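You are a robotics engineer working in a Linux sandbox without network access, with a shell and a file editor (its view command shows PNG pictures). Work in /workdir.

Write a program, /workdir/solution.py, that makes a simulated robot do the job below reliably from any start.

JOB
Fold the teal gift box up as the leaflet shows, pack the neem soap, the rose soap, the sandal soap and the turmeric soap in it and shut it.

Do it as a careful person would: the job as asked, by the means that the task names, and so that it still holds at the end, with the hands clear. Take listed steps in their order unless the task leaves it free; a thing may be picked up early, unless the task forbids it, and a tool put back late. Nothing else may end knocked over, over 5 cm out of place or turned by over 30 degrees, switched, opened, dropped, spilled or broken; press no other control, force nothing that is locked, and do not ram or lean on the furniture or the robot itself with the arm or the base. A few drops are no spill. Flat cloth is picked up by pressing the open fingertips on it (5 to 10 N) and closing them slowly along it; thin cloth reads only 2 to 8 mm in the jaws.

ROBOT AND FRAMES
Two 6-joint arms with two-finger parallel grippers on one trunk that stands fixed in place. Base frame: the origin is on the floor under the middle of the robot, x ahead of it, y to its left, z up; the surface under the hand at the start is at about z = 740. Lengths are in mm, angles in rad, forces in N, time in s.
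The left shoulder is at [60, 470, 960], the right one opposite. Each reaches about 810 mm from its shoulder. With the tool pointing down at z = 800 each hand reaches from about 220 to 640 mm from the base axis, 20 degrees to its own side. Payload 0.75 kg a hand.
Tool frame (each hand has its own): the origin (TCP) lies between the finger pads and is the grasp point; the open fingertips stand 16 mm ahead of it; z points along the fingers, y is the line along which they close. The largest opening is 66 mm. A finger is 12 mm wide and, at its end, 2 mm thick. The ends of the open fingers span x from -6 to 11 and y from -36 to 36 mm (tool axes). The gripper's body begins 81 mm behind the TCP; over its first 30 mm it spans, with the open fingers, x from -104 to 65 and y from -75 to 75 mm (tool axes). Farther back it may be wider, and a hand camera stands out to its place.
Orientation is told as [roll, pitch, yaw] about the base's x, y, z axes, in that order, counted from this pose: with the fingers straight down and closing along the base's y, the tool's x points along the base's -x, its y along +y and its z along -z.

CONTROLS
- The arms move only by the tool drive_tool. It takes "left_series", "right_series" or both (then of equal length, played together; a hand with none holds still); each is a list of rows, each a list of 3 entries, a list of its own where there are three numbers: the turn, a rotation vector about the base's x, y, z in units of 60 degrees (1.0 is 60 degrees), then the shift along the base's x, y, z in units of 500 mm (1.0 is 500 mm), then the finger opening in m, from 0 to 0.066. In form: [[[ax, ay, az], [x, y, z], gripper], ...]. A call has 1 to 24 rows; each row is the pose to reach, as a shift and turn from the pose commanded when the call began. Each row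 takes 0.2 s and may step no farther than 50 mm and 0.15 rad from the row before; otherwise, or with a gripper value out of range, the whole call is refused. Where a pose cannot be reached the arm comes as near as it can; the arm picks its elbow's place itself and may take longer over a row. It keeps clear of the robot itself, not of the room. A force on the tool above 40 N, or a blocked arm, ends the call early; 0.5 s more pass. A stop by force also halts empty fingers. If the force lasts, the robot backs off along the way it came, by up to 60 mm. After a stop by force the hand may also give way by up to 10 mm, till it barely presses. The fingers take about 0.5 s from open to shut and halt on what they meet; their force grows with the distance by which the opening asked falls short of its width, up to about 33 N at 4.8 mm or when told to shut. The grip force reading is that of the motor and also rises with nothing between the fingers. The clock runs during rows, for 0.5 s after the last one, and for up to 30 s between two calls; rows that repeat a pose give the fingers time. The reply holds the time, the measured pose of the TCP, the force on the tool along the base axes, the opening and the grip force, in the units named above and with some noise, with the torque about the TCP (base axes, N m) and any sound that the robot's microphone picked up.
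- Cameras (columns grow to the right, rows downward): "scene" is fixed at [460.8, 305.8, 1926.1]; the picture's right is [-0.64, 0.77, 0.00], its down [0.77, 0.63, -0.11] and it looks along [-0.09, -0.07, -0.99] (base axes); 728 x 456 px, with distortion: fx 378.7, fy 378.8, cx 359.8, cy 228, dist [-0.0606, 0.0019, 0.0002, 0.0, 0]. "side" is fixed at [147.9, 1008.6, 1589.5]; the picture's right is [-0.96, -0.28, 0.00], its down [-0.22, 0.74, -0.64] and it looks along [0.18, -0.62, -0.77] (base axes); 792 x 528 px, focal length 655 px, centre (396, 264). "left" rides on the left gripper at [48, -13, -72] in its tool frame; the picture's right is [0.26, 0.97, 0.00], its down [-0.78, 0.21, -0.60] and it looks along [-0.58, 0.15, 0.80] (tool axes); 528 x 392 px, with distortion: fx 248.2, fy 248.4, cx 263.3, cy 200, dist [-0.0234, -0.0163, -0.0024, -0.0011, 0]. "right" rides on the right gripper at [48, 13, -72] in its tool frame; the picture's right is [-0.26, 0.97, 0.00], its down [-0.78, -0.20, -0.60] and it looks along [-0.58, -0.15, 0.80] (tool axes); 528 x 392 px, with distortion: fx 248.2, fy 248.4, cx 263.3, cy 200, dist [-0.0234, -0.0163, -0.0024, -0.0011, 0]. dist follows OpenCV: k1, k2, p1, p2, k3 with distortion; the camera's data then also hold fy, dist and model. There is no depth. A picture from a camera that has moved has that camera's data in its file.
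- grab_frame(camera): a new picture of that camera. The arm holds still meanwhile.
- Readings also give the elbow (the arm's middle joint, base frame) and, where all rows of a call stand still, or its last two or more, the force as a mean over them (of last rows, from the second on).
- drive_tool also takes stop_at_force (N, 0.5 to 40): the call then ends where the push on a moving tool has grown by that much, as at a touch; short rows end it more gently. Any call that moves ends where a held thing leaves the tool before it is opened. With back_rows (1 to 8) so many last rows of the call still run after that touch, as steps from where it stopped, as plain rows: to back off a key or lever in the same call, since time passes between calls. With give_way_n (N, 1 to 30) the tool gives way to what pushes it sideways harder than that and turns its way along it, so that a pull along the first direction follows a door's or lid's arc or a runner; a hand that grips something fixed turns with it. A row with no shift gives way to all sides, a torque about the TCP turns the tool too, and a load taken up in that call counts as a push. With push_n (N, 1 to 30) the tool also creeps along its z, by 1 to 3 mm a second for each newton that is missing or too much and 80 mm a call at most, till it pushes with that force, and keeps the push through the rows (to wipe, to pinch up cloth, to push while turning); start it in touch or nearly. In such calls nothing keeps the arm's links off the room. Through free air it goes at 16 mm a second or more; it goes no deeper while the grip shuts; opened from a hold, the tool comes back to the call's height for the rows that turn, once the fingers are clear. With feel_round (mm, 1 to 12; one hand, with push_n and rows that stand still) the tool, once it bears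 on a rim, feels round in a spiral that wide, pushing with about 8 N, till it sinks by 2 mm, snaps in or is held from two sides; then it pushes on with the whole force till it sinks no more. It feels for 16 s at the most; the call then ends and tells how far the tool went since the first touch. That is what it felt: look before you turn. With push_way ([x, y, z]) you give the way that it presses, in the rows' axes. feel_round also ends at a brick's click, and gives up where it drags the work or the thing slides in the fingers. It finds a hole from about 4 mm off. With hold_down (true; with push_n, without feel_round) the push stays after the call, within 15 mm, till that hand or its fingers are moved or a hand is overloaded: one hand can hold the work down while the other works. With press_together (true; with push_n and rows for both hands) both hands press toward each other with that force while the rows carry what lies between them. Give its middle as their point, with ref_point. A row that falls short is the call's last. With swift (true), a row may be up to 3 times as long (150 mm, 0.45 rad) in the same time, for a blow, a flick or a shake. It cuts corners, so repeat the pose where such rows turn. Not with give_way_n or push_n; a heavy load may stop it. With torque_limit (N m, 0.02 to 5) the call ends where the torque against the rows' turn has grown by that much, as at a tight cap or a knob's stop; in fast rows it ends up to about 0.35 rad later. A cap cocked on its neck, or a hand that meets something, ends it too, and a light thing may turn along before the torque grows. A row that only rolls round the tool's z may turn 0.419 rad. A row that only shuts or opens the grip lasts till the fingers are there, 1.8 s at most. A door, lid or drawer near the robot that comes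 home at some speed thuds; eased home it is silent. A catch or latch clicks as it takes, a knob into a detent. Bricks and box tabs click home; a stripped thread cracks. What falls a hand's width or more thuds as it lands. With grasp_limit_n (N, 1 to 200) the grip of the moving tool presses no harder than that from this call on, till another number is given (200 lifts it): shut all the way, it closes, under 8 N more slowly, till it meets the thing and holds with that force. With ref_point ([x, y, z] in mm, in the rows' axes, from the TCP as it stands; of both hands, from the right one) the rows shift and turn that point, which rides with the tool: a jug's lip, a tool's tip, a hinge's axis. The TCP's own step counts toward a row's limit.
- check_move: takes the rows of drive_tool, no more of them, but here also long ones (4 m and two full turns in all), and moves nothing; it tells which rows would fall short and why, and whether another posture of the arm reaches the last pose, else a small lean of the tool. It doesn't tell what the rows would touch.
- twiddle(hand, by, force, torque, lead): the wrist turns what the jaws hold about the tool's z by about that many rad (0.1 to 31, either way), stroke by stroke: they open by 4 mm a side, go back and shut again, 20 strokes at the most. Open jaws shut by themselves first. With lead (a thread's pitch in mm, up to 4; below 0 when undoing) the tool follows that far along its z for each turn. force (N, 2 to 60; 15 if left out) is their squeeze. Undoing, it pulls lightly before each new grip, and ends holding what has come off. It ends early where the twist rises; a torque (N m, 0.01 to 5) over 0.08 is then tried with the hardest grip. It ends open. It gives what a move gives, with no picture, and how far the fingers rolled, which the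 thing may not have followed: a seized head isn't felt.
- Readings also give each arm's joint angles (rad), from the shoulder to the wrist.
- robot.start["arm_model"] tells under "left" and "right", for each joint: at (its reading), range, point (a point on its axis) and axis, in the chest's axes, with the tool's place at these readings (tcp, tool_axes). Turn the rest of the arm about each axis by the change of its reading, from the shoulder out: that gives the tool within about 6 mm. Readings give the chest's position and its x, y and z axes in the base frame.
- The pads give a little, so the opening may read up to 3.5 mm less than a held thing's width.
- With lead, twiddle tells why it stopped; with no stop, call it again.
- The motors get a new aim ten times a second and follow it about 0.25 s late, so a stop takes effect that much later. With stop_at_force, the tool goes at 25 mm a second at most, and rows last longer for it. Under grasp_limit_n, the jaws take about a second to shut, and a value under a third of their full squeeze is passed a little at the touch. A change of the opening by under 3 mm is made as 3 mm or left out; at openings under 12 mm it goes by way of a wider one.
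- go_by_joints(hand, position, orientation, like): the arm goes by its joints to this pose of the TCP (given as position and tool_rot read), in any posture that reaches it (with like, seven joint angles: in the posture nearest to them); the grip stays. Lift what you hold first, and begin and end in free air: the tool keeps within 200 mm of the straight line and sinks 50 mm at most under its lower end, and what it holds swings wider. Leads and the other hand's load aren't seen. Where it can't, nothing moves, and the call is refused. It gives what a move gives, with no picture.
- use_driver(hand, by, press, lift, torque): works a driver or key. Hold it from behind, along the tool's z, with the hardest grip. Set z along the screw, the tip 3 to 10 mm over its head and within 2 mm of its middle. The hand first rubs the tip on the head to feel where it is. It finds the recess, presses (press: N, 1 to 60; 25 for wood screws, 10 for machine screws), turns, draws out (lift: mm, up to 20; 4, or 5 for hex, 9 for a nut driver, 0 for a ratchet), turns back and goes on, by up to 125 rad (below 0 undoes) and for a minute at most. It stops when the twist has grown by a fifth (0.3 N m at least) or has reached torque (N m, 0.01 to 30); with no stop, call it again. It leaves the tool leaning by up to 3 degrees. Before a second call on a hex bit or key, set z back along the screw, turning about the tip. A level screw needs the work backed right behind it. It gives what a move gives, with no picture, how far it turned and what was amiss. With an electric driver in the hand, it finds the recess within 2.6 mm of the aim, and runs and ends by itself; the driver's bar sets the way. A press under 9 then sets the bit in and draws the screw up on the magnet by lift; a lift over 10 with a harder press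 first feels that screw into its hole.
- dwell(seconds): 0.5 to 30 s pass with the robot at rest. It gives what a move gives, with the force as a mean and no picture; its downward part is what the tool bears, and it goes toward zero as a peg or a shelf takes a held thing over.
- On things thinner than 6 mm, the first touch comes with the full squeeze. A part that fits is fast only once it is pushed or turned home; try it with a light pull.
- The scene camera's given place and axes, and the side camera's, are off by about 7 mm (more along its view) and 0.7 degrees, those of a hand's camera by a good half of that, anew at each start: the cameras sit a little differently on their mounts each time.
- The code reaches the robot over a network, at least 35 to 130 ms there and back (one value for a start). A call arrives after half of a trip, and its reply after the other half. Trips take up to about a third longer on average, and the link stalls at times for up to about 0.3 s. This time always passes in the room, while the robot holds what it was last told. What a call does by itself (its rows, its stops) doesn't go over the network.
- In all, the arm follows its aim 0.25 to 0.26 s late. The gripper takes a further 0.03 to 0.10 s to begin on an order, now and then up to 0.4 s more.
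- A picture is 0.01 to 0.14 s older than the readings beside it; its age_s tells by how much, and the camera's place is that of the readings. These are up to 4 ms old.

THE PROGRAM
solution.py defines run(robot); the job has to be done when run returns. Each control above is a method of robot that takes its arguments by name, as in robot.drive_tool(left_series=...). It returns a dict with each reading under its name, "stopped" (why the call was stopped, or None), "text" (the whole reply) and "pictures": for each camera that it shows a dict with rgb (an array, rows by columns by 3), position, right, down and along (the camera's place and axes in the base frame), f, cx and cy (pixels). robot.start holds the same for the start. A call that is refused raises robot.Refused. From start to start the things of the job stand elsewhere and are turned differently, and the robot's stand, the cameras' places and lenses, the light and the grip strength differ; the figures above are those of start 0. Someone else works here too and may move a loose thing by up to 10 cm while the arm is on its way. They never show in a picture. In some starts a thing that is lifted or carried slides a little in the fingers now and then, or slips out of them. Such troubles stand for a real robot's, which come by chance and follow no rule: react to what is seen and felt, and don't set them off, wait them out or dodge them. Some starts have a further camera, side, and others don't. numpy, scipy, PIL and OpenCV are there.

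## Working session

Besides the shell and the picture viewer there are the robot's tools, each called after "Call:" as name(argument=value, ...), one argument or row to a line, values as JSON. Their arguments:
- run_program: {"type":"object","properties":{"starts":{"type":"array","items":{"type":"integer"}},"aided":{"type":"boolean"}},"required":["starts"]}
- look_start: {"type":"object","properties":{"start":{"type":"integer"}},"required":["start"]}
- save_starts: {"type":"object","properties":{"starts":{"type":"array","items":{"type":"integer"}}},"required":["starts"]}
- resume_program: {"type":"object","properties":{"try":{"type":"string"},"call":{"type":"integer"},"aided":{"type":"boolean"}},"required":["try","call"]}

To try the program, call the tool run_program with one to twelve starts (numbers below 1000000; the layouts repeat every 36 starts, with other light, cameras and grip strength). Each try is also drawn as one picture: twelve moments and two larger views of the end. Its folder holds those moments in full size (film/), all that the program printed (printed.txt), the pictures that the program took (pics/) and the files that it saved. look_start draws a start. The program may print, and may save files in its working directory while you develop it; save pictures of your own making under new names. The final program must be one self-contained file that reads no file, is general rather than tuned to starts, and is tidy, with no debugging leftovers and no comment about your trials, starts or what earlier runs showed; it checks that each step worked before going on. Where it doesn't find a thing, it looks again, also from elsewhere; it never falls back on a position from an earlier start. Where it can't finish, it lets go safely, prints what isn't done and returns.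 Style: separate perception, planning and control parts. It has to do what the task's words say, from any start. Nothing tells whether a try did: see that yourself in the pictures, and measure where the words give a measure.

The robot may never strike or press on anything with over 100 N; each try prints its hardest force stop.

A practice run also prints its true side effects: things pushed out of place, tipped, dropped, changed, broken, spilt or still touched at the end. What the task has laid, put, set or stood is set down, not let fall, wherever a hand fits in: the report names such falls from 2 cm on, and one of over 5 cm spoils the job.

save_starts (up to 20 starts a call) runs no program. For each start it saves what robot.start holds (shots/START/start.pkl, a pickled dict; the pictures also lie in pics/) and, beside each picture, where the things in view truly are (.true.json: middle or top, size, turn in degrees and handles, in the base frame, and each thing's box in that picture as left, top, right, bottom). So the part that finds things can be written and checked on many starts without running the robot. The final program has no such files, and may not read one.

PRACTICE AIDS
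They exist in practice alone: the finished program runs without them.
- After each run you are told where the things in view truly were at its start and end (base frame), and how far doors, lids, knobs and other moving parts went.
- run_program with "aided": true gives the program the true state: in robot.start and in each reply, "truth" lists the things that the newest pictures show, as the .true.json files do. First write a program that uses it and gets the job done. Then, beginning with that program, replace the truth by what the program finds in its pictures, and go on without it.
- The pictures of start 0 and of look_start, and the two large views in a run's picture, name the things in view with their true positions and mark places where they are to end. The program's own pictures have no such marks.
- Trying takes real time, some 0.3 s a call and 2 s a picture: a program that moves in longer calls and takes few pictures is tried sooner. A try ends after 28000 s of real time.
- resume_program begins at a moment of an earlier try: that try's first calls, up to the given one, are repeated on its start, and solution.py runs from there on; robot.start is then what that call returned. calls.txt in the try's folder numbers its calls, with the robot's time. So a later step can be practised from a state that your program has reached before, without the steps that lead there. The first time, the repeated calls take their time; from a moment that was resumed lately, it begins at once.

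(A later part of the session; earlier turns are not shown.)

View /workdir/pics/l3.png

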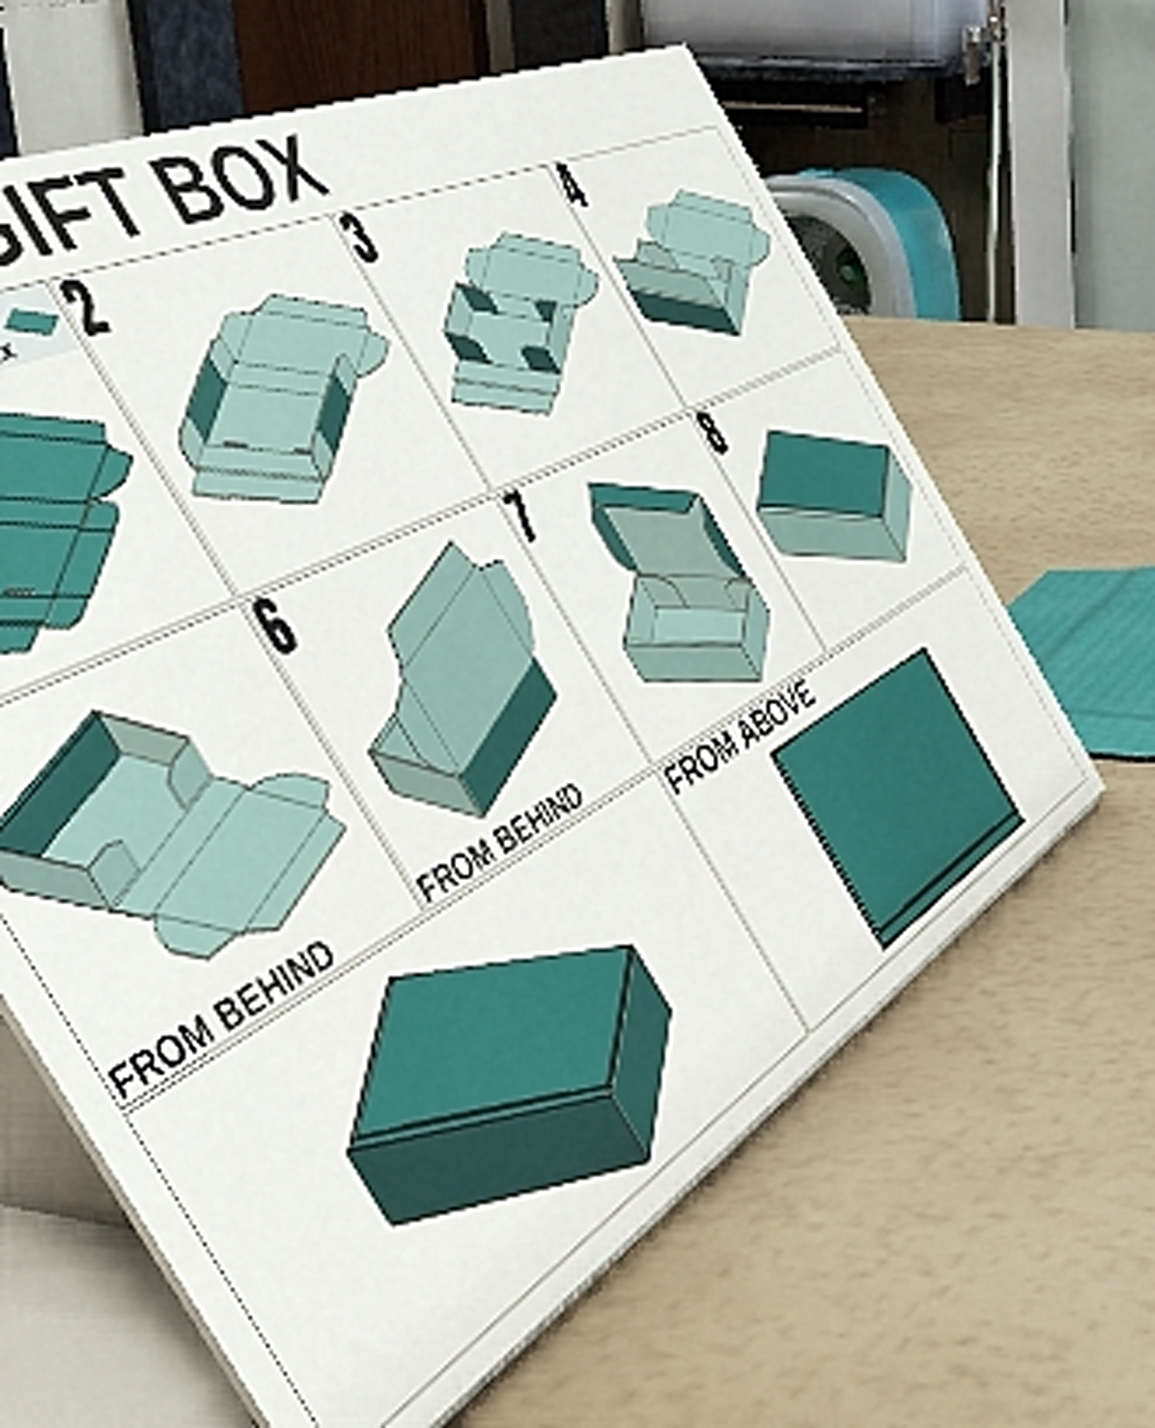

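View /workdir/pics/m_scene0.png

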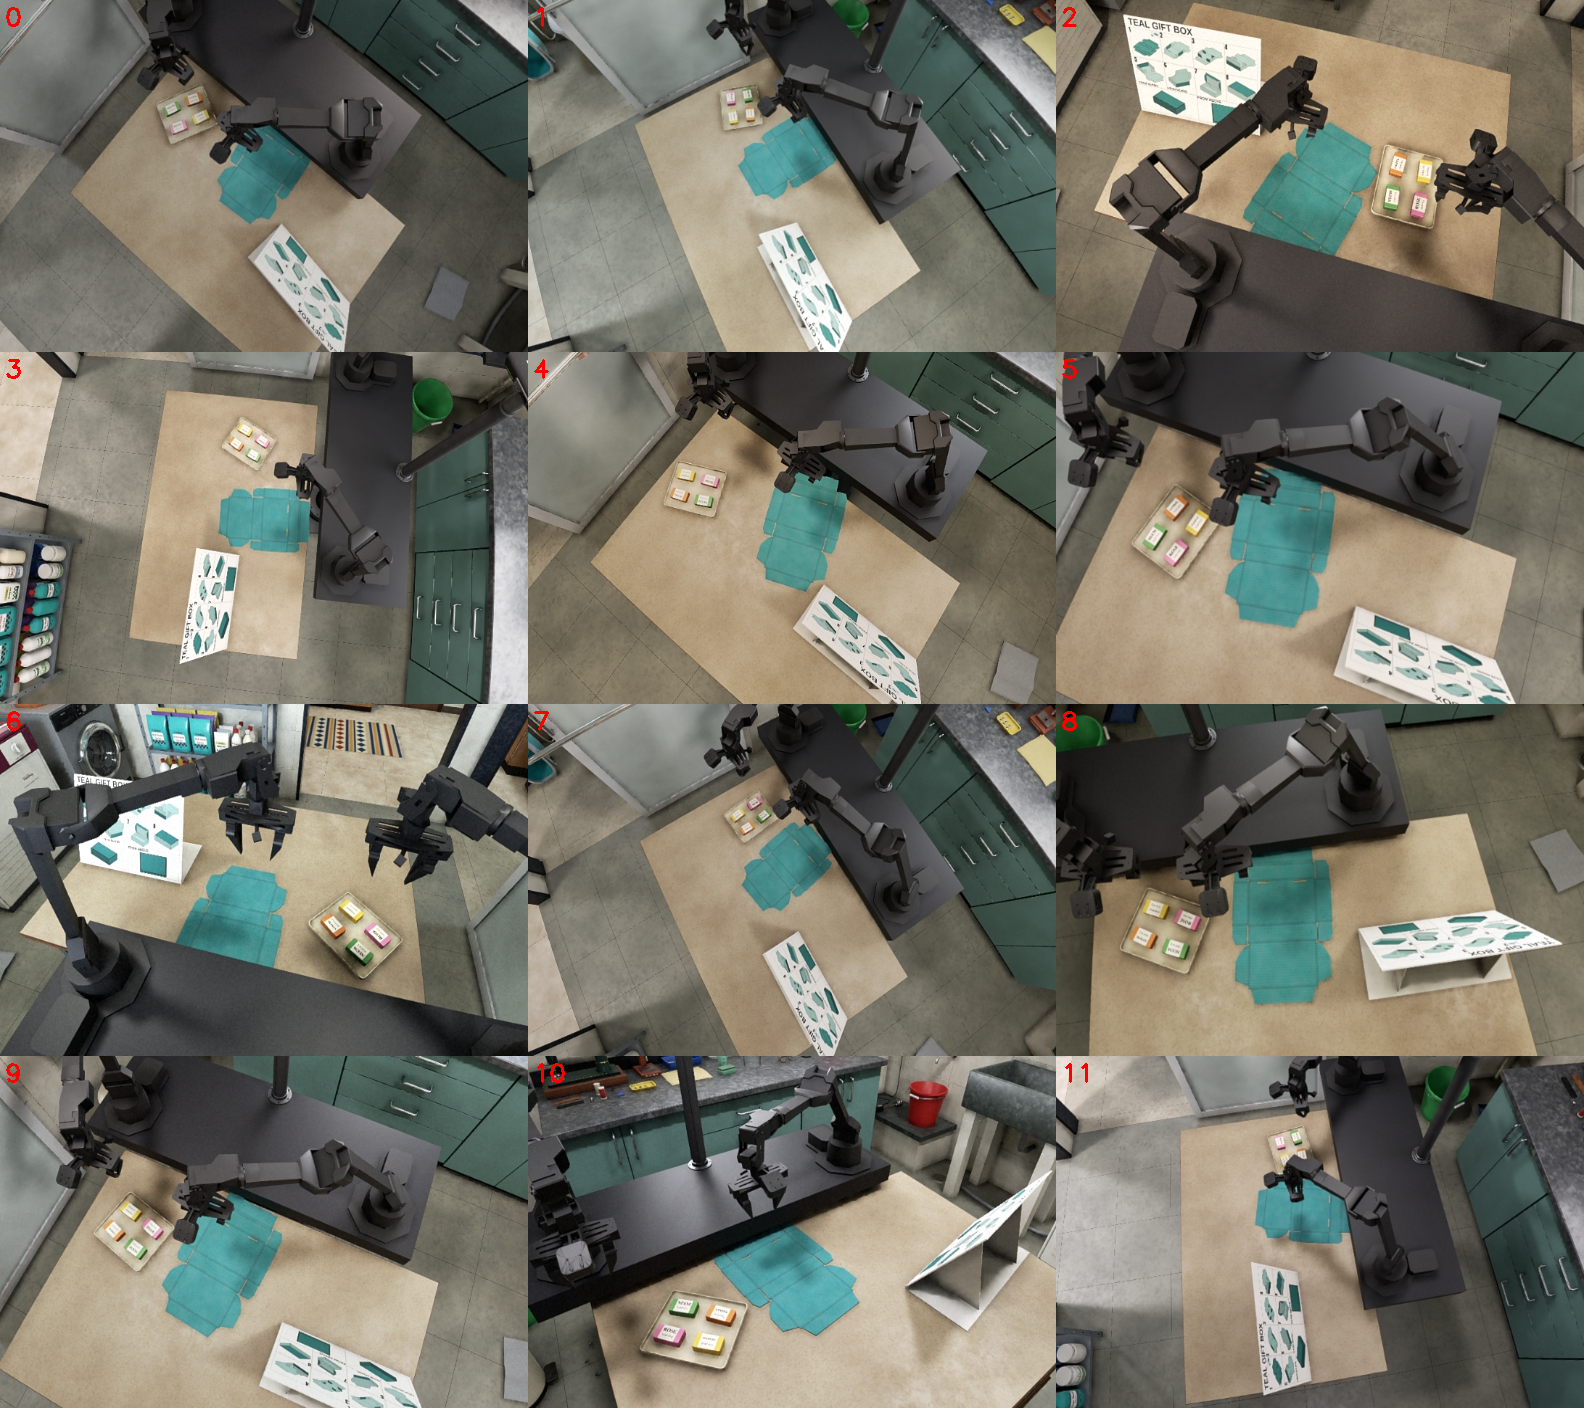

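```bash
cd /workdir; python3 -c "
import json,glob,pickle,numpy as np
acc={}
for s in range(36):
    th={}
    for f in glob.glob(f'shots/{s}/pics/*.true.json'):
        for t in json.load(open(f))['things']: th[t['name']]=t
    b=th['teal gift box']; c=np.array(b['centre'])
    if 'teal gift box lid flap' not in th: continue
    d=np.array(th['teal gift box lid flap']['handles'][0])-c
    a=np.arctan2(d[1],d[0])
    R=np.array([[np.cos(a),np.sin(a),0],[-np.sin(a),np.cos(a),0],[0,0,1]])
    for n,t in th.items():
        if n.startswith('teal'):
            for k in ['centre','pivot','top']:
                if k in t: acc.setdefault((n,k),[]).append(R@(np.array(t[k])-c))
            if 'handles' in t: acc.setdefault((n,'handle'),[]).append(R@(np.array(t['handles'][0])-c))
            if 'axis' in t: acc.setdefault((n,'axis'),[]).append(R@(np.array(t['axis'])))
            if 'shut_open' in t: acc.setdefault((n,'so'),[]).append(np.array(t['shut_open']+[t['now']]))
for k in sorted(acc): print(k,np.round(np.mean(acc[k],0),1),np.round(np.std(acc[k],0),1),len(acc[k]))
"
cat > /workdir/camlib.py <<'E'
import numpy as np, cv2, json, pickle
def project(cam,P):
    P=np.asarray(P,float); d=P-np.asarray(cam['position'],float)
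    z=d@np.asarray(cam['along']); x=(d@np.asarray(cam['right']))/z; y=(d@np.asarray(cam['down']))/z
    k=cam.get('dist')
    if k is not None:
        k1,k2,p1,p2,k3=k; r2=x*x+y*y; g=1+k1*r2+k2*r2*r2+k3*r2**3
        x,y=x*g+2*p1*x*y+p2*(r2+2*x*x), y*g+p1*(r2+2*y*y)+2*p2*x*y
    return np.stack([cam['f']*x+cam['cx'],cam.get('fy',cam['f'])*y+cam['cy']],-1)
def topview(cam,x0,x1,y0,y1,z,res=1.0):
    xs=np.arange(x1,x0,-res); ys=np.arange(y1,y0,-res)
    X,Y=np.meshgrid(xs,ys,indexing='ij')
    uv=project(cam,np.stack([X,Y,np.full_like(X,z)],-1)).astype(np.float32)
    return cv2.remap(cam['rgb'],uv[...,0],uv[...,1],cv2.INTER_CUBIC)
def load(s): return pickle.load(open(f'/workdir/shots/{s}/start.pkl','rb'))
E
python3 -c "
from camlib import *
ims=[]
for s,c in [(3,'side'),(0,'side'),(4,'scene')]:
    ims.append(topview(load(s)['pictures'][c],50,750,-50,480,742,0.8))
cv2.imwrite('pics/top.png',np.hstack(ims)[...,::-1])
"
```

```text
('teal gift box', 'centre') [0. 0. 0.] [0. 0. 0.] 8
('teal gift box back wall', 'axis') [ 0. -1.  0.] [0. 0. 0.] 8
('teal gift box back wall', 'centre') [90.4  0.   0. ] [0.3 0.5 0. ] 8
('teal gift box back wall', 'pivot') [66.4 -0.2  0. ] [0.5 0.5 0. ] 8
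('teal gift box back wall', 'so') [90.  0.  0.] [0. 0. 0.] 8
('teal gift box front wall', 'axis') [0. 1. 0.] [0. 0. 0.] 6
('teal gift box front wall', 'centre') [-91.   -0.2   0. ] [0.3 0.4 0. ] 6
('teal gift box front wall', 'pivot') [-66.5  -0.1   0. ] [0.4 0.3 0. ] 6
('teal gift box front wall', 'so') [90.  0.  0.] [0. 0. 0.] 6
('teal gift box inside', 'top') [1.3 0.2 2. ] [0.4 0.5 0. ] 8
('teal gift box left back ear', 'axis') [ 0. -1.  0.] [0. 0. 0.] 8
('teal gift box left back ear', 'centre') [ 89.8 125.6   0. ] [0.3 0.3 0. ] 8
('teal gift box left back ear', 'handle') [110.5 115.7   0. ] [0.6 0.3 0. ] 8
('teal gift box left back ear', 'pivot') [ 62.9 126.3   0. ] [0.3 0.6 0. ] 8
('teal gift box left back ear', 'so') [90.  0.  0.] [0. 0. 0.] 8
('teal gift box left front ear', 'axis') [0. 1. 0.] [0. 0. 0.] 1
('teal gift box left front ear', 'centre') [-93.1 125.8   0. ] [0. 0. 0.] 1
('teal gift box left front ear', 'handle') [-115.1  115.7    0. ] [0. 0. 0.] 1
('teal gift box left front ear', 'pivot') [-63.7 125.7   0. ] [0. 0. 0.] 1
('teal gift box left front ear', 'so') [90.  0.  0.] [0. 0. 0.] 1
('teal gift box left lid wing', 'axis') [1. 0. 0.] [0. 0. 0.] 5
('teal gift box left lid wing', 'centre') [179.1 115.    0. ] [0.6 0.3 0. ] 5
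('teal gift box left lid wing', 'handle') [190.1 128.9   0. ] [0.3 0.3 0. ] 5
('teal gift box left lid wing', 'pivot') [176.1  96.9   0. ] [0.3 0.3 0. ] 5
('teal gift box left lid wing', 'so') [90.  0.  0.] [0. 0. 0.] 5
('teal gift box left side', 'axis') [1. 0. 0.] [0. 0. 0.] 4
('teal gift box left side', 'centre') [ -0.2 125.3   0. ] [0.4 0.3 0. ] 4
('teal gift box left side', 'pivot') [ -0.2 101.3   0. ] [0.3 0.4 0. ] 4
('teal gift box left side', 'so') [90.  0.  0.] [0. 0. 0.] 4
('teal gift box lid', 'axis') [ 0. -1.  0.] [0. 0. 0.] 8
('teal gift box lid', 'centre') [ 1.761e+02 -1.000e-01  0.000e+00] [0.3 0.3 0. ] 8
('teal gift box lid', 'pivot') [ 1.144e+02 -1.000e-01  0.000e+00] [0.4 0.4 0. ] 8
('teal gift box lid', 'so') [90.  0.  0.] [0. 0. 0.] 8
('teal gift box lid flap', 'axis') [ 0. -1.  0.] [0. 0. 0.] 8
('teal gift box lid flap', 'centre') [ 2.571e+02 -1.000e-01  0.000e+00] [0.4 0.5 0. ] 8
('teal gift box lid flap', 'handle') [269.7  -0.    0. ] [0.3 0.  0. ] 8
('teal gift box lid flap', 'pivot') [ 2.375e+02 -1.000e-01  0.000e+00] [0.2 0.3 0. ] 8
('teal gift box lid flap', 'so') [90.  0.  0.] [0. 0. 0.] 8
('teal gift box right back ear', 'axis') [ 0. -1.  0.] [0. 0. 0.] 8
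('teal gift box right back ear', 'centre') [  90.2 -125.6    0. ] [0.3 0.4 0. ] 8
('teal gift box right back ear', 'handle') [ 110.5 -121.4    0. ] [0.3 0.5 0. ] 8
('teal gift box right back ear', 'pivot') [  63.  -126.1    0. ] [0.3 0.4 0. ] 8
('teal gift box right back ear', 'so') [90.  0.  0.] [0. 0. 0.] 8
('teal gift box right front ear', 'axis') [-0.  1.  0.] [0. 0. 0.] 4
('teal gift box right front ear', 'centre') [ -92.8 -125.4    0. ] [0.2 0.6 0. ] 4
('teal gift box right front ear', 'handle') [-115.6 -121.     0. ] [0.2 0.5 0. ] 4
('teal gift box right front ear', 'pivot') [ -63.5 -126.3    0. ] [0.3 0.3 0. ] 4
('teal gift box right front ear', 'so') [90.  0.  0.] [0. 0. 0.] 4
('teal gift box right lid wing', 'axis') [-1. -0.  0.] [0. 0. 0.] 7
('teal gift box right lid wing', 'centre') [ 178.9 -115.     0. ] [0.4 0.4 0. ] 7
('teal gift box right lid wing', 'handle') [ 190.2 -129.3    0. ] [0.2 0.4 0. ] 7
('teal gift box right lid wing', 'pivot') [176.3 -97.2   0. ] [0.2 0.3 0. ] 7
('teal gift box right lid wing', 'so') [90.  0.  0.] [0. 0. 0.] 7
('teal gift box right side', 'axis') [-1. -0.  0.] [0. 0. 0.] 7
('teal gift box right side', 'centre') [  -0.3 -125.8    0. ] [0.4 0.3 0. ] 7
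('teal gift box right side', 'pivot') [  -0.3 -101.5    0. ] [0.4 0.3 0. ] 7
('teal gift box right side', 'so') [90.  0.  0.] [0. 0. 0.] 7
('teal gift box wall top', 'axis') [-0.  1.  0.] [0. 0. 0.] 1
('teal gift box wall top', 'centre') [-118.4   -0.4    0. ] [0. 0. 0.] 1
('teal gift box wall top', 'pivot') [-115.2   -0.3    0. ] [0. 0. 0.] 1
('teal gift box wall top', 'so') [90.  0.  0.] [0. 0. 0.] 1
```

View /workdir/pics/top.png

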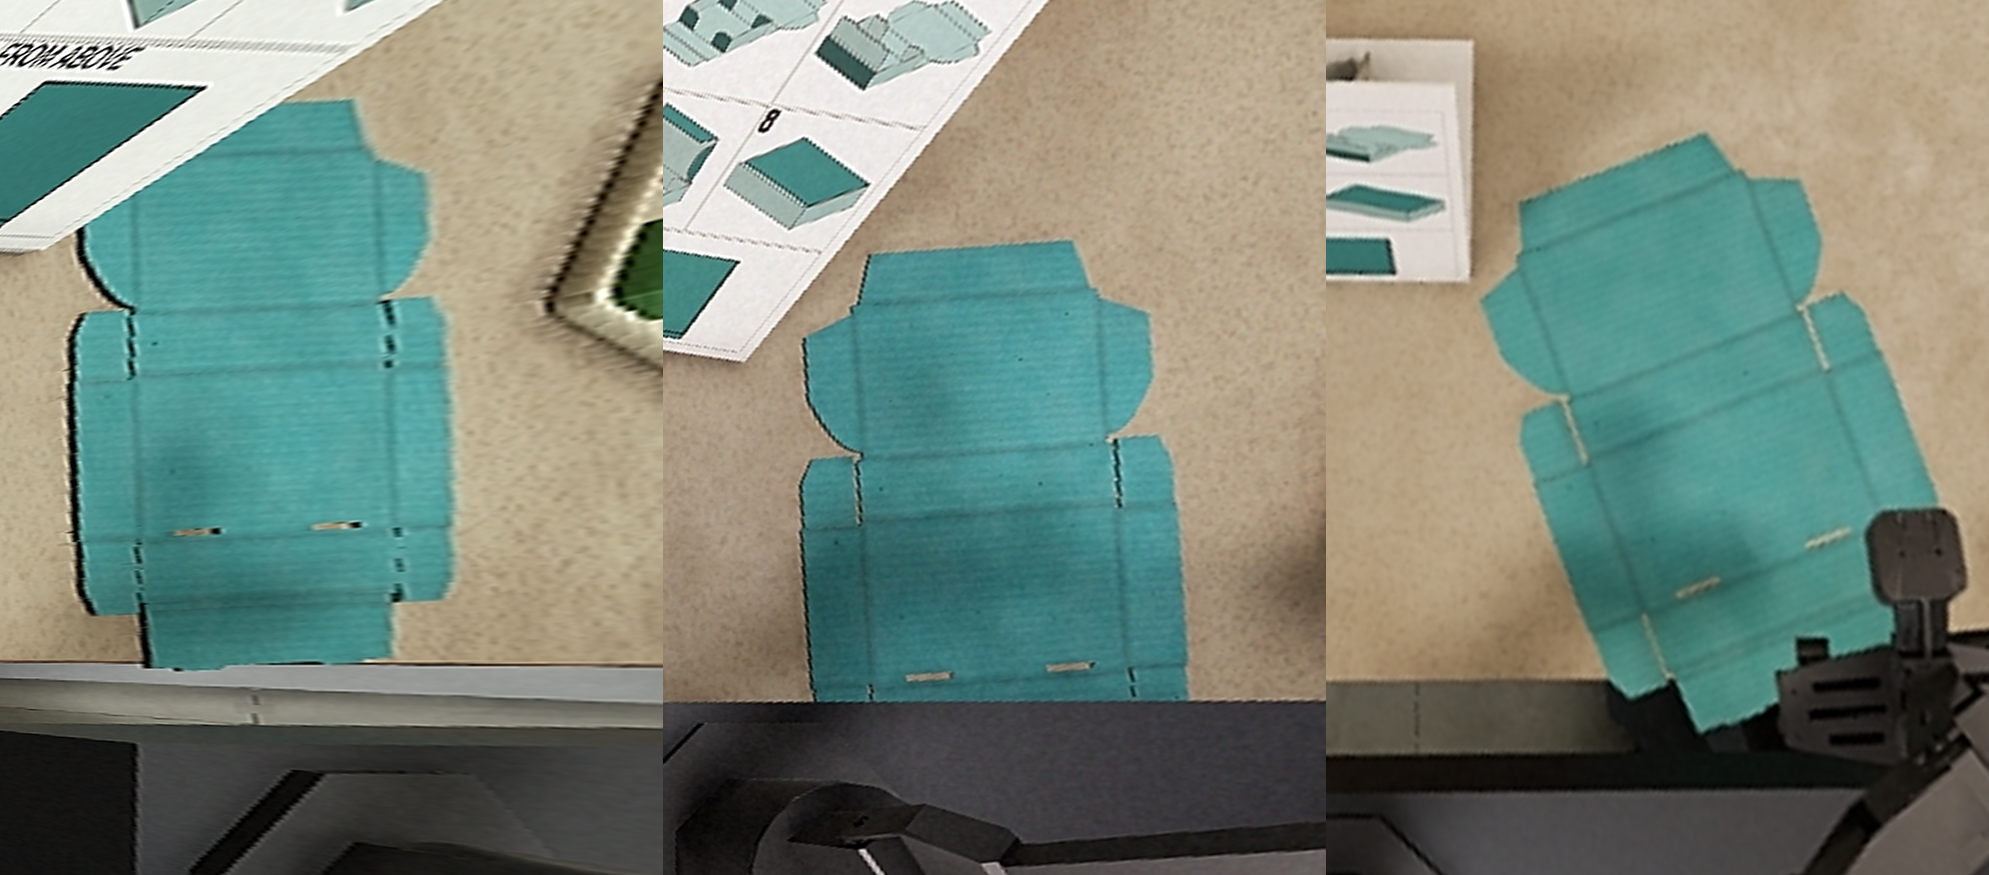

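```bash
cd /workdir; pip list 2>/dev/null | head -50; which gcc g++ cc; cat > solution.py <<'E'
import numpy as np, time, os, pickle
from scipy.spatial.transform import Rotation as Rot
R0=np.diag([-1.,1,-1])
def pose(r,h): return np.array(r[h+'_position'],float), Rot.from_euler('xyz',r[h+'_tool_rot']).as_matrix()@R0
def rows(p0,Ra,p1,Rb,g,n=None):
    rv=Rot.from_matrix(Rb@Ra.T).as_rotvec(); d=p1-p0
    n=n or int(max(np.linalg.norm(d)/40,np.linalg.norm(rv)/0.12))+1
    return [[(rv*k/n/(np.pi/3)).tolist(),(d*k/n/500).tolist(),g] for k in range(1,n+1)]
def run(robot):
    print(os.getcwd(), os.listdir('.'))
    r=robot.start
    print([ (t['name'],t.get('now')) for t in r['truth']] if isinstance(r['truth'],list) else r['truth'])
    def go(h,p,e,g=0.066):
        nonlocal r
        p0,Ra=pose(r,h); Rb=Rot.from_euler('xyz',np.radians(e)).as_matrix()@R0
        t=time.time()
        r=robot.drive_tool(**{h+'_series':rows(p0,Ra,np.array(p,float),Rb,g)})
        print('GO',h,p,e,'real',round(time.time()-t,2),list(r.keys()),list(r['pictures']))
        print(r['text'])
    def pic(c):
        t=time.time(); q=robot.grab_frame(camera=c); print('PIC',c,round(time.time()-t,2),list(q.keys())); print(q['text'][:300])
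    go('left',[330,270,1000],[0,25,0]); pic('left')
    go('left',[230,270,930],[0,15,0]); pic('left')
    go('left',[400,270,900],[0,15,0]); pic('left')
    go('left',[380,480,1000],[0,-30,20]); pic('left'); pic('scene'); pic('side')
    go('left',[380,600,980],[0,-30,20]); pic('left')
    go('left',[300,270,900],[0,0,0],0.0); pic('left'); pic('side')
    p0,Ra=pose(r,'left')
    print(robot.check_move(left_series=rows(p0,Ra,np.array([900,0,760.]),Ra,0.0,4)))
E
```

```text
which: no gcc in (/usr/local/sbin:/usr/local/bin:/usr/sbin:/usr/bin:/sbin:/bin)
which: no g++ in (/usr/local/sbin:/usr/local/bin:/usr/sbin:/usr/bin:/sbin:/bin)
which: no cc in (/usr/local/sbin:/usr/local/bin:/usr/sbin:/usr/bin:/sbin:/bin)
```

Call:
run_program(
  starts=[3],
  aided=true,
)

```text
start 3: the program ran to its end; ended at 12 s after 16 calls; force stops 0; side effects: none; picture: runs/003_start3/film.png
truly, at the start (base frame, mm): teal gift box middle [389.0, 271.0, 741.0], turned -87.0 degrees; neem soap middle [533.0, -25.0, 754.0], turned -24.0 degrees; teal gift box inside top [390.0, 271.0, 743.0], turned -87.0 degrees; rose soap middle [495.0, -100.0, 754.0], turned -29.0 degrees; sandal soap middle [626.0, -71.0, 754.0], turned -31.0 degrees; turmeric soap middle [588.0, -146.0, 754.0], turned -25.0 degrees; teal gift box right front ear middle [303.0, 140.0, 741.0], turned to -0.0 degrees (shut 90.0, open 0.0); teal gift box front wall middle [298.0, 266.0, 741.0], turned to -0.0 degrees (shut 90.0, open 0.0); teal gift box right side middle [395.0, 145.0, 741.0], turned to 0.0 degrees (shut 90.0, open 0.0); teal gift box wall top middle [271.0, 264.0, 741.0], turned to -0.0 degrees (shut 90.0, open 0.0); teal gift box inner wall middle [244.0, 263.0,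 741.0], turned to -0.0 degrees (shut 90.0, open 0.0); teal gift box right back ear middle [485.0, 150.0, 741.0], turned to 0.0 degrees (shut 90.0, open 0.0); teal gift box back wall middle [479.0, 275.0, 741.0], turned to -0.0 degrees (shut 90.0, open 0.0); teal gift box left front ear middle [290.0, 391.0, 741.0], turned to -0.0 degrees (shut 90.0, open 0.0); teal gift box left side middle [382.0, 396.0, 741.0], turned to 0.0 degrees (shut 90.0, open 0.0); teal gift box right lid wing middle [573.0, 165.0, 741.0], turned to 0.0 degrees (shut 90.0, open 0.0)
truly, at the end (base frame, mm): teal gift box middle [389.0, 271.0, 741.0], turned -87.0 degrees; neem soap middle [533.0, -25.0, 754.0], turned -24.0 degrees; teal gift box inside top [390.0, 271.0, 743.0], turned -87.0 degrees; rose soap middle [495.0, -100.0, 754.0], turned -29.0 degrees; sandal soap middle [626.0, -71.0, 754.0], turned -31.0 degrees; turmeric soap middle [588.0, -146.0, 754.0], turned -25.0 degrees; teal gift box front wall middle [298.0, 266.0, 741.0], turned to -0.0 degrees (shut 90.0, open 0.0); teal gift box wall top middle [271.0, 264.0, 741.0], turned to -0.0 degrees (shut 90.0, open 0.0); teal gift box inner wall middle [244.0, 263.0, 741.0], turned to -0.0 degrees (shut 90.0, open 0.0); teal gift box left front ear middle [290.0, 391.0, 741.0], turned to -0.0 degrees (shut 90.0, open 0.0); teal gift box right front ear middle [303.0, 140.0, 741.0], turned to -0.0 degrees (shut 90.0, open 0.0); teal gift box left side middle [382.0, 396.0, 741.0], turned to 0.0 degrees (shut 90.0, open 0.0); teal gift box right side middle [395.0, 145.0, 741.0], turned to 0.0 degrees (shut 90.0, open 0.0); teal gift box back wall middle [479.0, 275.0, 741.0], turned to -0.0 degrees (shut 90.0, open 0.0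); teal gift box left back ear middle [472.0, 400.0, 741.0], turned to 0.0 degrees (shut 90.0, open 0.0); teal gift box right back ear middle [485.0, 150.0, 741.0], turned to 0.0 degrees (shut 90.0, open 0.0)
truly, parts that move: teal gift box right front ear turns from 90 (shut) to 0 (open) degrees: -0 at the start, -0 to -0 on the way, -0 at the end; teal gift box front wall turns from 90 (shut) to 0 (open) degrees: -0 at the start, -0 to -0 on the way, -0 at the end; teal gift box right side turns from 90 (shut) to 0 (open) degrees: 0 at the start, 0 to 0 on the way, 0 at the end; teal gift box wall top turns from 90 (shut) to 0 (open) degrees: -0 at the start, -0 to -0 on the way, -0 at the end; teal gift box inner wall turns from 90 (shut) to 0 (open) degrees: -0 at the start, -0 to -0 on the way, -0 at the end; teal gift box right back ear turns from 90 (shut) to 0 (open) degrees: 0 at the start, 0 to 0 on the way, 0 at the end; teal gift box back wall turns from 90 (shut) to 0 (open) degrees: -0 at the start, -0 to -0 on the way, -0 at the end; teal gift box left front ear turns from 90 (shut) to 0 (open) degrees: -0 at the start, -0 to -0 on the way, -0 at the end
{'name': 'rose soap', 'centre': [495.0, -100.0, 754.0], 'size': [70.0, 40.0, 21.0], 'yaw': -29.0, 'tilt': 0, 'foot_top_z': [744.0, 765.0]}, {'name': 'sandal soap', 'centre': [626.0, -71.0, 754.0], 'size': [70.0, 40.0, 21.0], 'yaw': -31.0, 'tilt': 0, 'foot_top_z': [744.0, 765.0]}, {'name': 'turmeric soap', 'centre': [588.0, -146.0, 754.0], 'size': [70.0, 40.0, 21.0], 'yaw': -25.0, 'tilt': 0, 'foot_top_z': [744.0, 765.0]}, {'name': 'teal gift box front wall', 'centre': [298.0, 266.0, 741.0], 'moves': 'turns', 'axis': [-0.05, 1.0, 0.0], 'pivot': [322.0, 267.0, 741.0], 'now': -0.0, 'shut_open': [90.0, 0.0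]}, {'name': 'teal gift box wall top', 'centre': [271.0, 264.0, 741.0], 'moves': 'turns', 'axis': [-0.05, 1.0, 0.0], 'pivot': [274.0, 265.0, 741.0], 'now': -0.0, 'shut_open': [90.0, 0.0]}, {'name': 'teal gift box inner wall', 'centre': [244.0, 263.0, 741.0], 'handles': [[228.0, 262.0, 741.0]], 'moves': 'turns', 'axis': [-0.05, 1.0, 0.0], 'pivot': [267.0, 264.0, 741.0], 'now': -0.0, 'shut_open': [90.0, 0.0]}, {'name': 'teal gift box left front ear', 'centre': [290.0, 391.0, 741.0], 'handles': [[268.0, 380.0, 741.0]], 'moves': 'turns', 'axis': [-0.05, 1.0, 0.0], 'pivot': [319.0, 393.0, 741.0], 'now': -0.0, 'shut_open': [90.0, 0.0]}, {'name': 'teal gift box right front ear', 'centre': [303.0, 140.0, 741.0], 'handles': [[280.0, 144.0, 741.0]], 'moves': 'turns', 'axis': [-0.05, 1.0, 0.0], 'pivot': [332.0, 141.0, 741.0], 'now': -0.0, 'shut_open': [90.0, 0.0]}, {'name': 'teal gift box left side', 'centre': [382.0, 396.0, 741.0], 'moves': 'turns', 'axis': [1.0, 0.05, 0.0], 'pivot': [383.0, 372.0, 741.0], 'now': 0.0, 'shut_open': [90.0, 0.0]}, {'name': 'teal gift box right side', 'centre': [395.0, 145.0, 741.0], 'moves': 'turns', 'axis': [-1.0, -0.05, 0.0], 'pivot': [394.0, 169.0, 741.0], 'now': 0.0, 'shut_open': [90.0, 0.0]}, {'name': 'teal gift box back wall', 'centre': [479.0, 275.0, 741.0], 'moves': 'turns', 'axis': [0.05, -1.0, 0.0], 'pivot': [455.0, 274.0, 741.0], 'now': -0.0, 'shut_open': [90.0, 0.0]}, {'name': 'teal gift box left back ear', 'centre': [472.0, 400.0, 741.0], 'handles': [[493.0, 392.0, 741.0]], 'moves': 'turns', 'axis': [0.05, -1.0, 0.0], 'pivot': [445.0, 400.0, 741.0], 'now': 0.0, 'shut_open': [90.0, 0.0]}, {'name': 'teal gift box right back ear', 'centre': [485.0, 150.0, 741.0], 'handles': [[505.0, 155.0, 741.0]], 'moves': 'turns', 'axis': [0.05, -1.0, 0.0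], 'pivot': [458.0, 148.0, 741.0], 'now': 0.0, 'shut_open': [90.0, 0.0]}], 'pictures': {}}
```

```bash
cd /workdir; ls -R runs/003_start3; cut -c1-260 runs/003_start3/printed.txt | head -70; cat runs/003_start3/calls.txt | cut -c1-200; tail -1 runs/003_start3/printed.txt | cut -c1-900
```

```text
runs/003_start3:
calls.txt
film
film.png
pics
printed.txt
solution.py

runs/003_start3/film:
00_0s.png
01_0s.png
02_7s.png
03_7s.png
04_7s.png
05_7s.png
06_7s.png
07_7s.png
08_7s.png
09_7s.png
10_12s.png
11_12s.png

runs/003_start3/pics:
000_left.json
000_left.png
000_right.json
000_right.png
000_scene.json
000_scene.png
000_side.json
000_side.png
002_left.json
002_left.png
004_left.json
004_left.png
006_left.json
006_left.png
009_left.json
009_left.png
010_scene.json
010_scene.png
011_side.json
011_side.png
013_left.json
013_left.png
015_left.json
015_left.png
016_side.json
016_side.png
/workdir/runs/003_start3 ['.link', 'solution.py', 'printed.txt', 'pics']
[('teal gift box', None), ('neem soap', None), ('teal gift box inside', None), ('rose soap', None), ('sandal soap', None), ('turmeric soap', None), ('teal gift box right front ear', -0.0), ('teal gift box front wall', -0.0), ('teal gift box right side', 0.0), 
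GO left [330, 270, 1000] [0, 25, 0] real 0.99 ['stopped', 'text', 'time', 'left_position', 'left_tool_rot', 'left_force', 'left_moment', 'left_width', 'left_grip_force', 'left_joint angles', 'left_elbow', 'right_position', 'right_tool_rot', 'right_force', 'rig
time: 1.4
left_position: [330.3, 269.5, 1008.0]
left_tool_rot: [-0.011, 0.412, 0.003]
left_force: [1.3, -0.9, 5.3]
left_moment: [-0.05, -0.29, 0.09]
left_width: 66.0
left_grip_force: 0.1
left_joint angles: [0.515, 0.164, 0.0, 1.593, 0.213, 1.74, 0.517]
left_elbow: [154.1, 417.0, 1246.0]
right_position: [357.6, -678.5, 1033.1]
right_tool_rot: [0.023, 0.03, -0.002]
right_force: [0.7, 0.5, 0.7]
right_moment: [-0.02, 0.12, 0.0]
right_width: 66.0
right_grip_force: 0.0
right_joint angles: [-0.613, 0.04, 0.0, 1.613, 0.002, 1.525, -0.611]
right_elbow: [118.8, -511.1, 1257.0]
left joints allow a turn about the tool's z of: [3.491, -2.443]
chest position: [-0.1, 0.0, 960.1]
chest axes: [[1.0, 0.0, 0.0], [0.0, 1.0, 0.0], [0.0, 0.0, 1.0]]
PIC left 0.5 ['stopped', 'text', 'taken', 'truth', 'pictures']
taken
GO left [230, 270, 930] [0, 15, 0] real 0.93 ['stopped', 'text', 'time', 'left_position', 'left_tool_rot', 'left_force', 'left_moment', 'left_width', 'left_grip_force', 'left_joint angles', 'left_elbow', 'right_position', 'right_tool_rot', 'right_force', 'righ
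time: 3.0
left_position: [230.7, 272.9, 924.1]
left_tool_rot: [0.016, 0.3, 0.009]
left_force: [10.9, -9.3, -1.5]
left_moment: [0.09, 0.24, -0.03]
left_width: 66.0
left_grip_force: 0.1
left_joint angles: [0.716, -0.052, 0.0, 2.14, 0.192, 1.299, 0.646]
left_elbow: [93.0, 441.0, 1263.1]
right_position: [357.5, -678.5, 1033.1]
right_tool_rot: [0.023, 0.028, -0.002]
right_force: [0.9, 0.0, 0.2]
right_moment: [-0.04, 0.09, -0.01]
right_width: 66.0
right_grip_force: 0.2
right_joint angles: [-0.613, 0.04, 0.0, 1.613, 0.002, 1.525, -0.613]
right_elbow: [118.8, -511.1, 1257.0]
left joints allow a turn about the tool's z of: [3.665, -2.269]
chest position: [-0.1, 0.0, 960.1]
chest axes: [[1.0, 0.0, 0.0], [0.0, 1.0, 0.0], [0.0, 0.0, 1.0]]
PIC left 0.46 ['stopped', 'text', 'taken', 'truth', 'pictures']
taken
GO left [400, 270, 900] [0, 15, 0] real 1.1 ['stopped', 'text', 'time', 'left_position', 'left_tool_rot', 'left_force', 'left_moment', 'left_width', 'left_grip_force', 'left_joint angles', 'left_elbow', 'right_position', 'right_tool_rot', 'right_force', 'right
time: 4.8
left_position: [391.6, 270.5, 901.6]
left_tool_rot: [-0.014, 0.248, -0.009]
left_force: [-14.5, 5.7, -1.1]
left_moment: [-0.21, -0.19, 0.09]
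left_width: 66.0
left_grip_force: 0.0
left_joint angles: [0.478, 0.344, 0.0, 1.665, 0.126, 1.353, 0.429]
left_elbow: [200.1, 397.9, 1222.0]
right_position: [357.5, -678.6, 1033.1]
right_tool_rot: [0.023, 0.028, -0.002]
right_force: [1.2, 1.0, 1.1]
right_moment: [-0.01, 0.1, -0.02]
right_width: 66.0
right_grip_force: 0.0
right_joint angles: [-0.613, 0.04, 0.0, 1.613, 0.002, 1.525, -0.613]
right_elbow: [118.8, -511.1, 1257.0]
left joints allow a turn about the tool's z of: [3.491, -2.618]
chest position: [-0.1, 0.0, 960.1]
chest axes: [[1.0, 0.0, 0.0], [0.0, 1.0, 0.0], [0.0, 0.0, 1.0]]
PIC left 0.47 ['stopped', 'text', 'taken', 'truth', 'pictures']
1 1.4 s drive_tool
2 1.6 s grab_frame
3 3.0 s drive_tool
4 3.1 s grab_frame
5 4.8 s drive_tool
6 4.9 s grab_frame
7 7.1 s drive_tool
8 7.2 s grab_frame
9 7.4 s grab_frame
10 7.5 s grab_frame
11 8.9 s drive_tool
12 9.1 s grab_frame
13 11.5 s drive_tool
14 11.7 s grab_frame
15 11.8 s grab_frame
16 11.9 s check_move
{'stopped': None, 'text': 'left hand would fall short: row 2, 3, 4 (row 2: joint 2 at its end (1 is at the shoulder); short by 35.0 mm and 0.0 rad; no clear posture reaches the last pose from here)', 'left hand would fall short': 'row 2, 3, 4 (row 2: joint 2 at its end (1 is at the shoulder); short by 35.0 mm and 0.0 rad; no clear posture reaches the last pose from here)', 'truth': [{'name': 'teal gift box', 'centre': [389.0, 271.0, 741.0], 'size': [203.0, 133.0, 3.0], 'yaw': -87.0, 'tilt': 0, 'foot_top_z': [740.0, 743.0]}, {'name': 'neem soap', 'centre': [533.0, -25.0, 754.0], 'size': [70.0, 40.0, 21.0], 'yaw': -24.0, 'tilt': 0, 'foot_top_z': [744.0, 765.0]}, {'name': 'teal gift box inside', 'top': [390.0, 271.0, 743.0], 'size': [176.0, 96.0], 'yaw': -87.0}, {'name': 'rose soap', 'centre': [495.0, -100.0, 754.0], 'size':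 [70.0, 40.0, 21.0], 'yaw': -29.0, 'tilt': 0, 'foot_top_z': [744.0,
```

View /workdir/runs/003_start3/film.png

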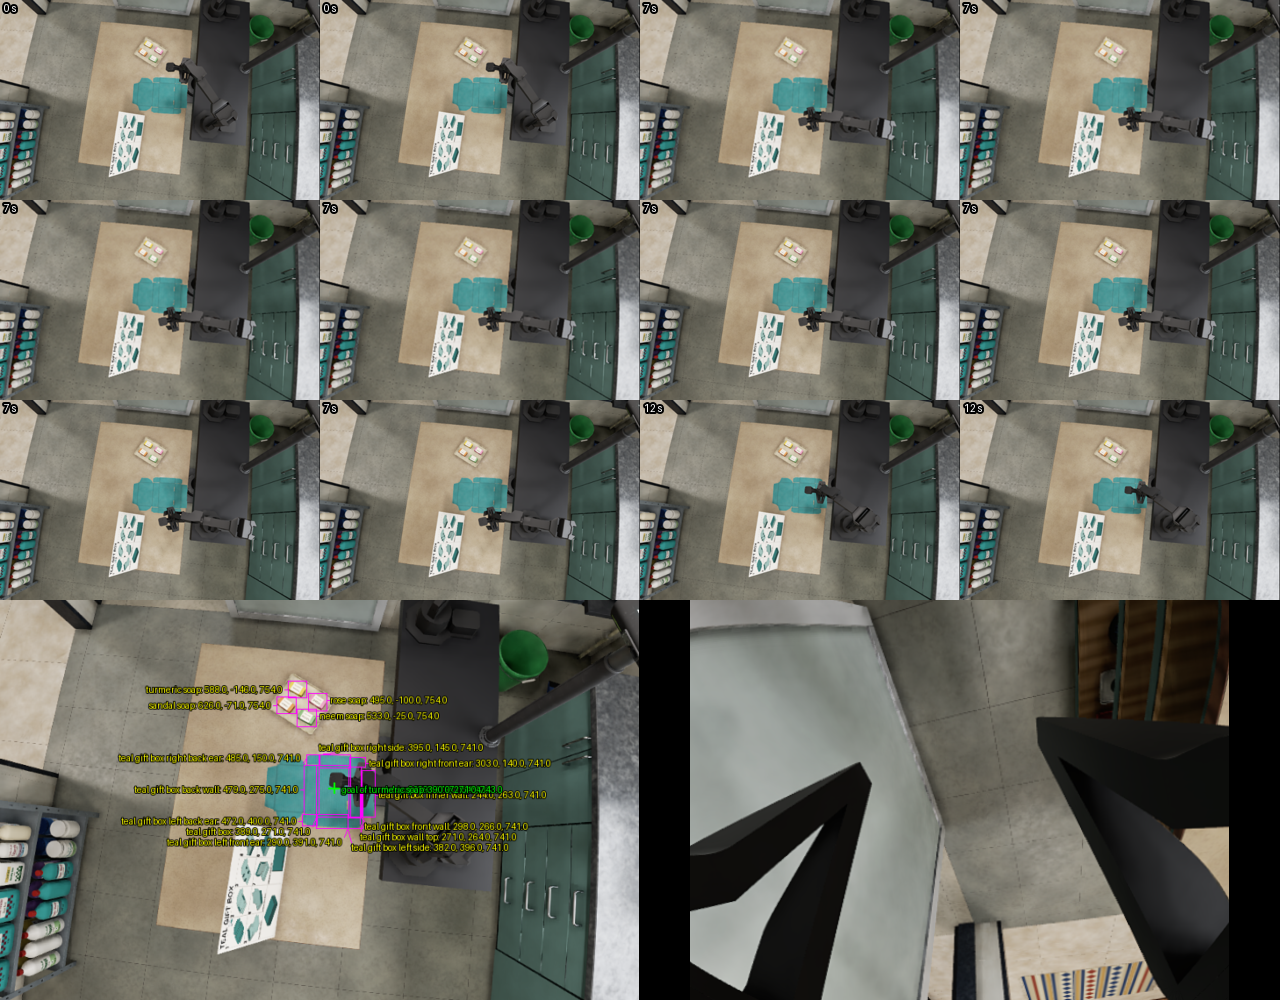

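```bash
cd /workdir; cat > mont.py <<'E'
import sys,cv2,numpy as np,os
# usage: mont.py out cols scale files...
out,cols,sc=sys.argv[1],int(sys.argv[2]),float(sys.argv[3]); fs=sys.argv[4:]
W,H=int(528*sc),int(392*sc); ims=[]
for f in fs:
    im=cv2.imread(f); k=min(W/im.shape[1],H/im.shape[0]); im=cv2.resize(im,None,fx=k,fy=k,interpolation=cv2.INTER_CUBIC if k>1 else cv2.INTER_AREA)
    c=np.zeros((H,W,3),np.uint8); c[:min(H,im.shape[0]),:min(W,im.shape[1])]=im[:H,:W]
    cv2.putText(c,os.path.basename(f)[:-4],(4,16),0,0.55,(0,255,255),2); ims.append(c)
while len(ims)%cols: ims.append(np.zeros((H,W,3),np.uint8))
cv2.imwrite(out,np.vstack([np.hstack(ims[i:i+cols]) for i in range(0,len(ims),cols)]))
E
d=runs/003_start3/pics; python3 mont.py pics/m.png 2 1.4 $d/002_left.png $d/004_left.png $d/009_left.png $d/013_left.png $d/015_left.png $d/016_side.png; cat $d/015_left.json; grep -A4 "GO left \[300" runs/003_start3/printed.txt | cut -c1-100
```

```text
{"position": [249.8, 261.4, 970.1], "right": [-0.2595, 0.9657, 0.0064], "down": [0.7734, 0.2039, 0.6001], "along": [0.5783, 0.1607, -0.7999], "f": 248.2, "cx": 263.3, "cy": 200.0, "fy": 248.4, "dist": [-0.0234, -0.0163, -0.0024, -0.0011, 0], "model": "radial", "age_s": 0.037}GO left [300, 270, 900] [0, 0, 0] real 1.77 ['stopped', 'text', 'time', 'left_position', 'left_tool_
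time: 11.5
left_position: [299.1, 276.2, 898.6]
left_tool_rot: [0.007, -0.005, 0.005]
left_force: [-9.4, 8.4, -2.5]
```

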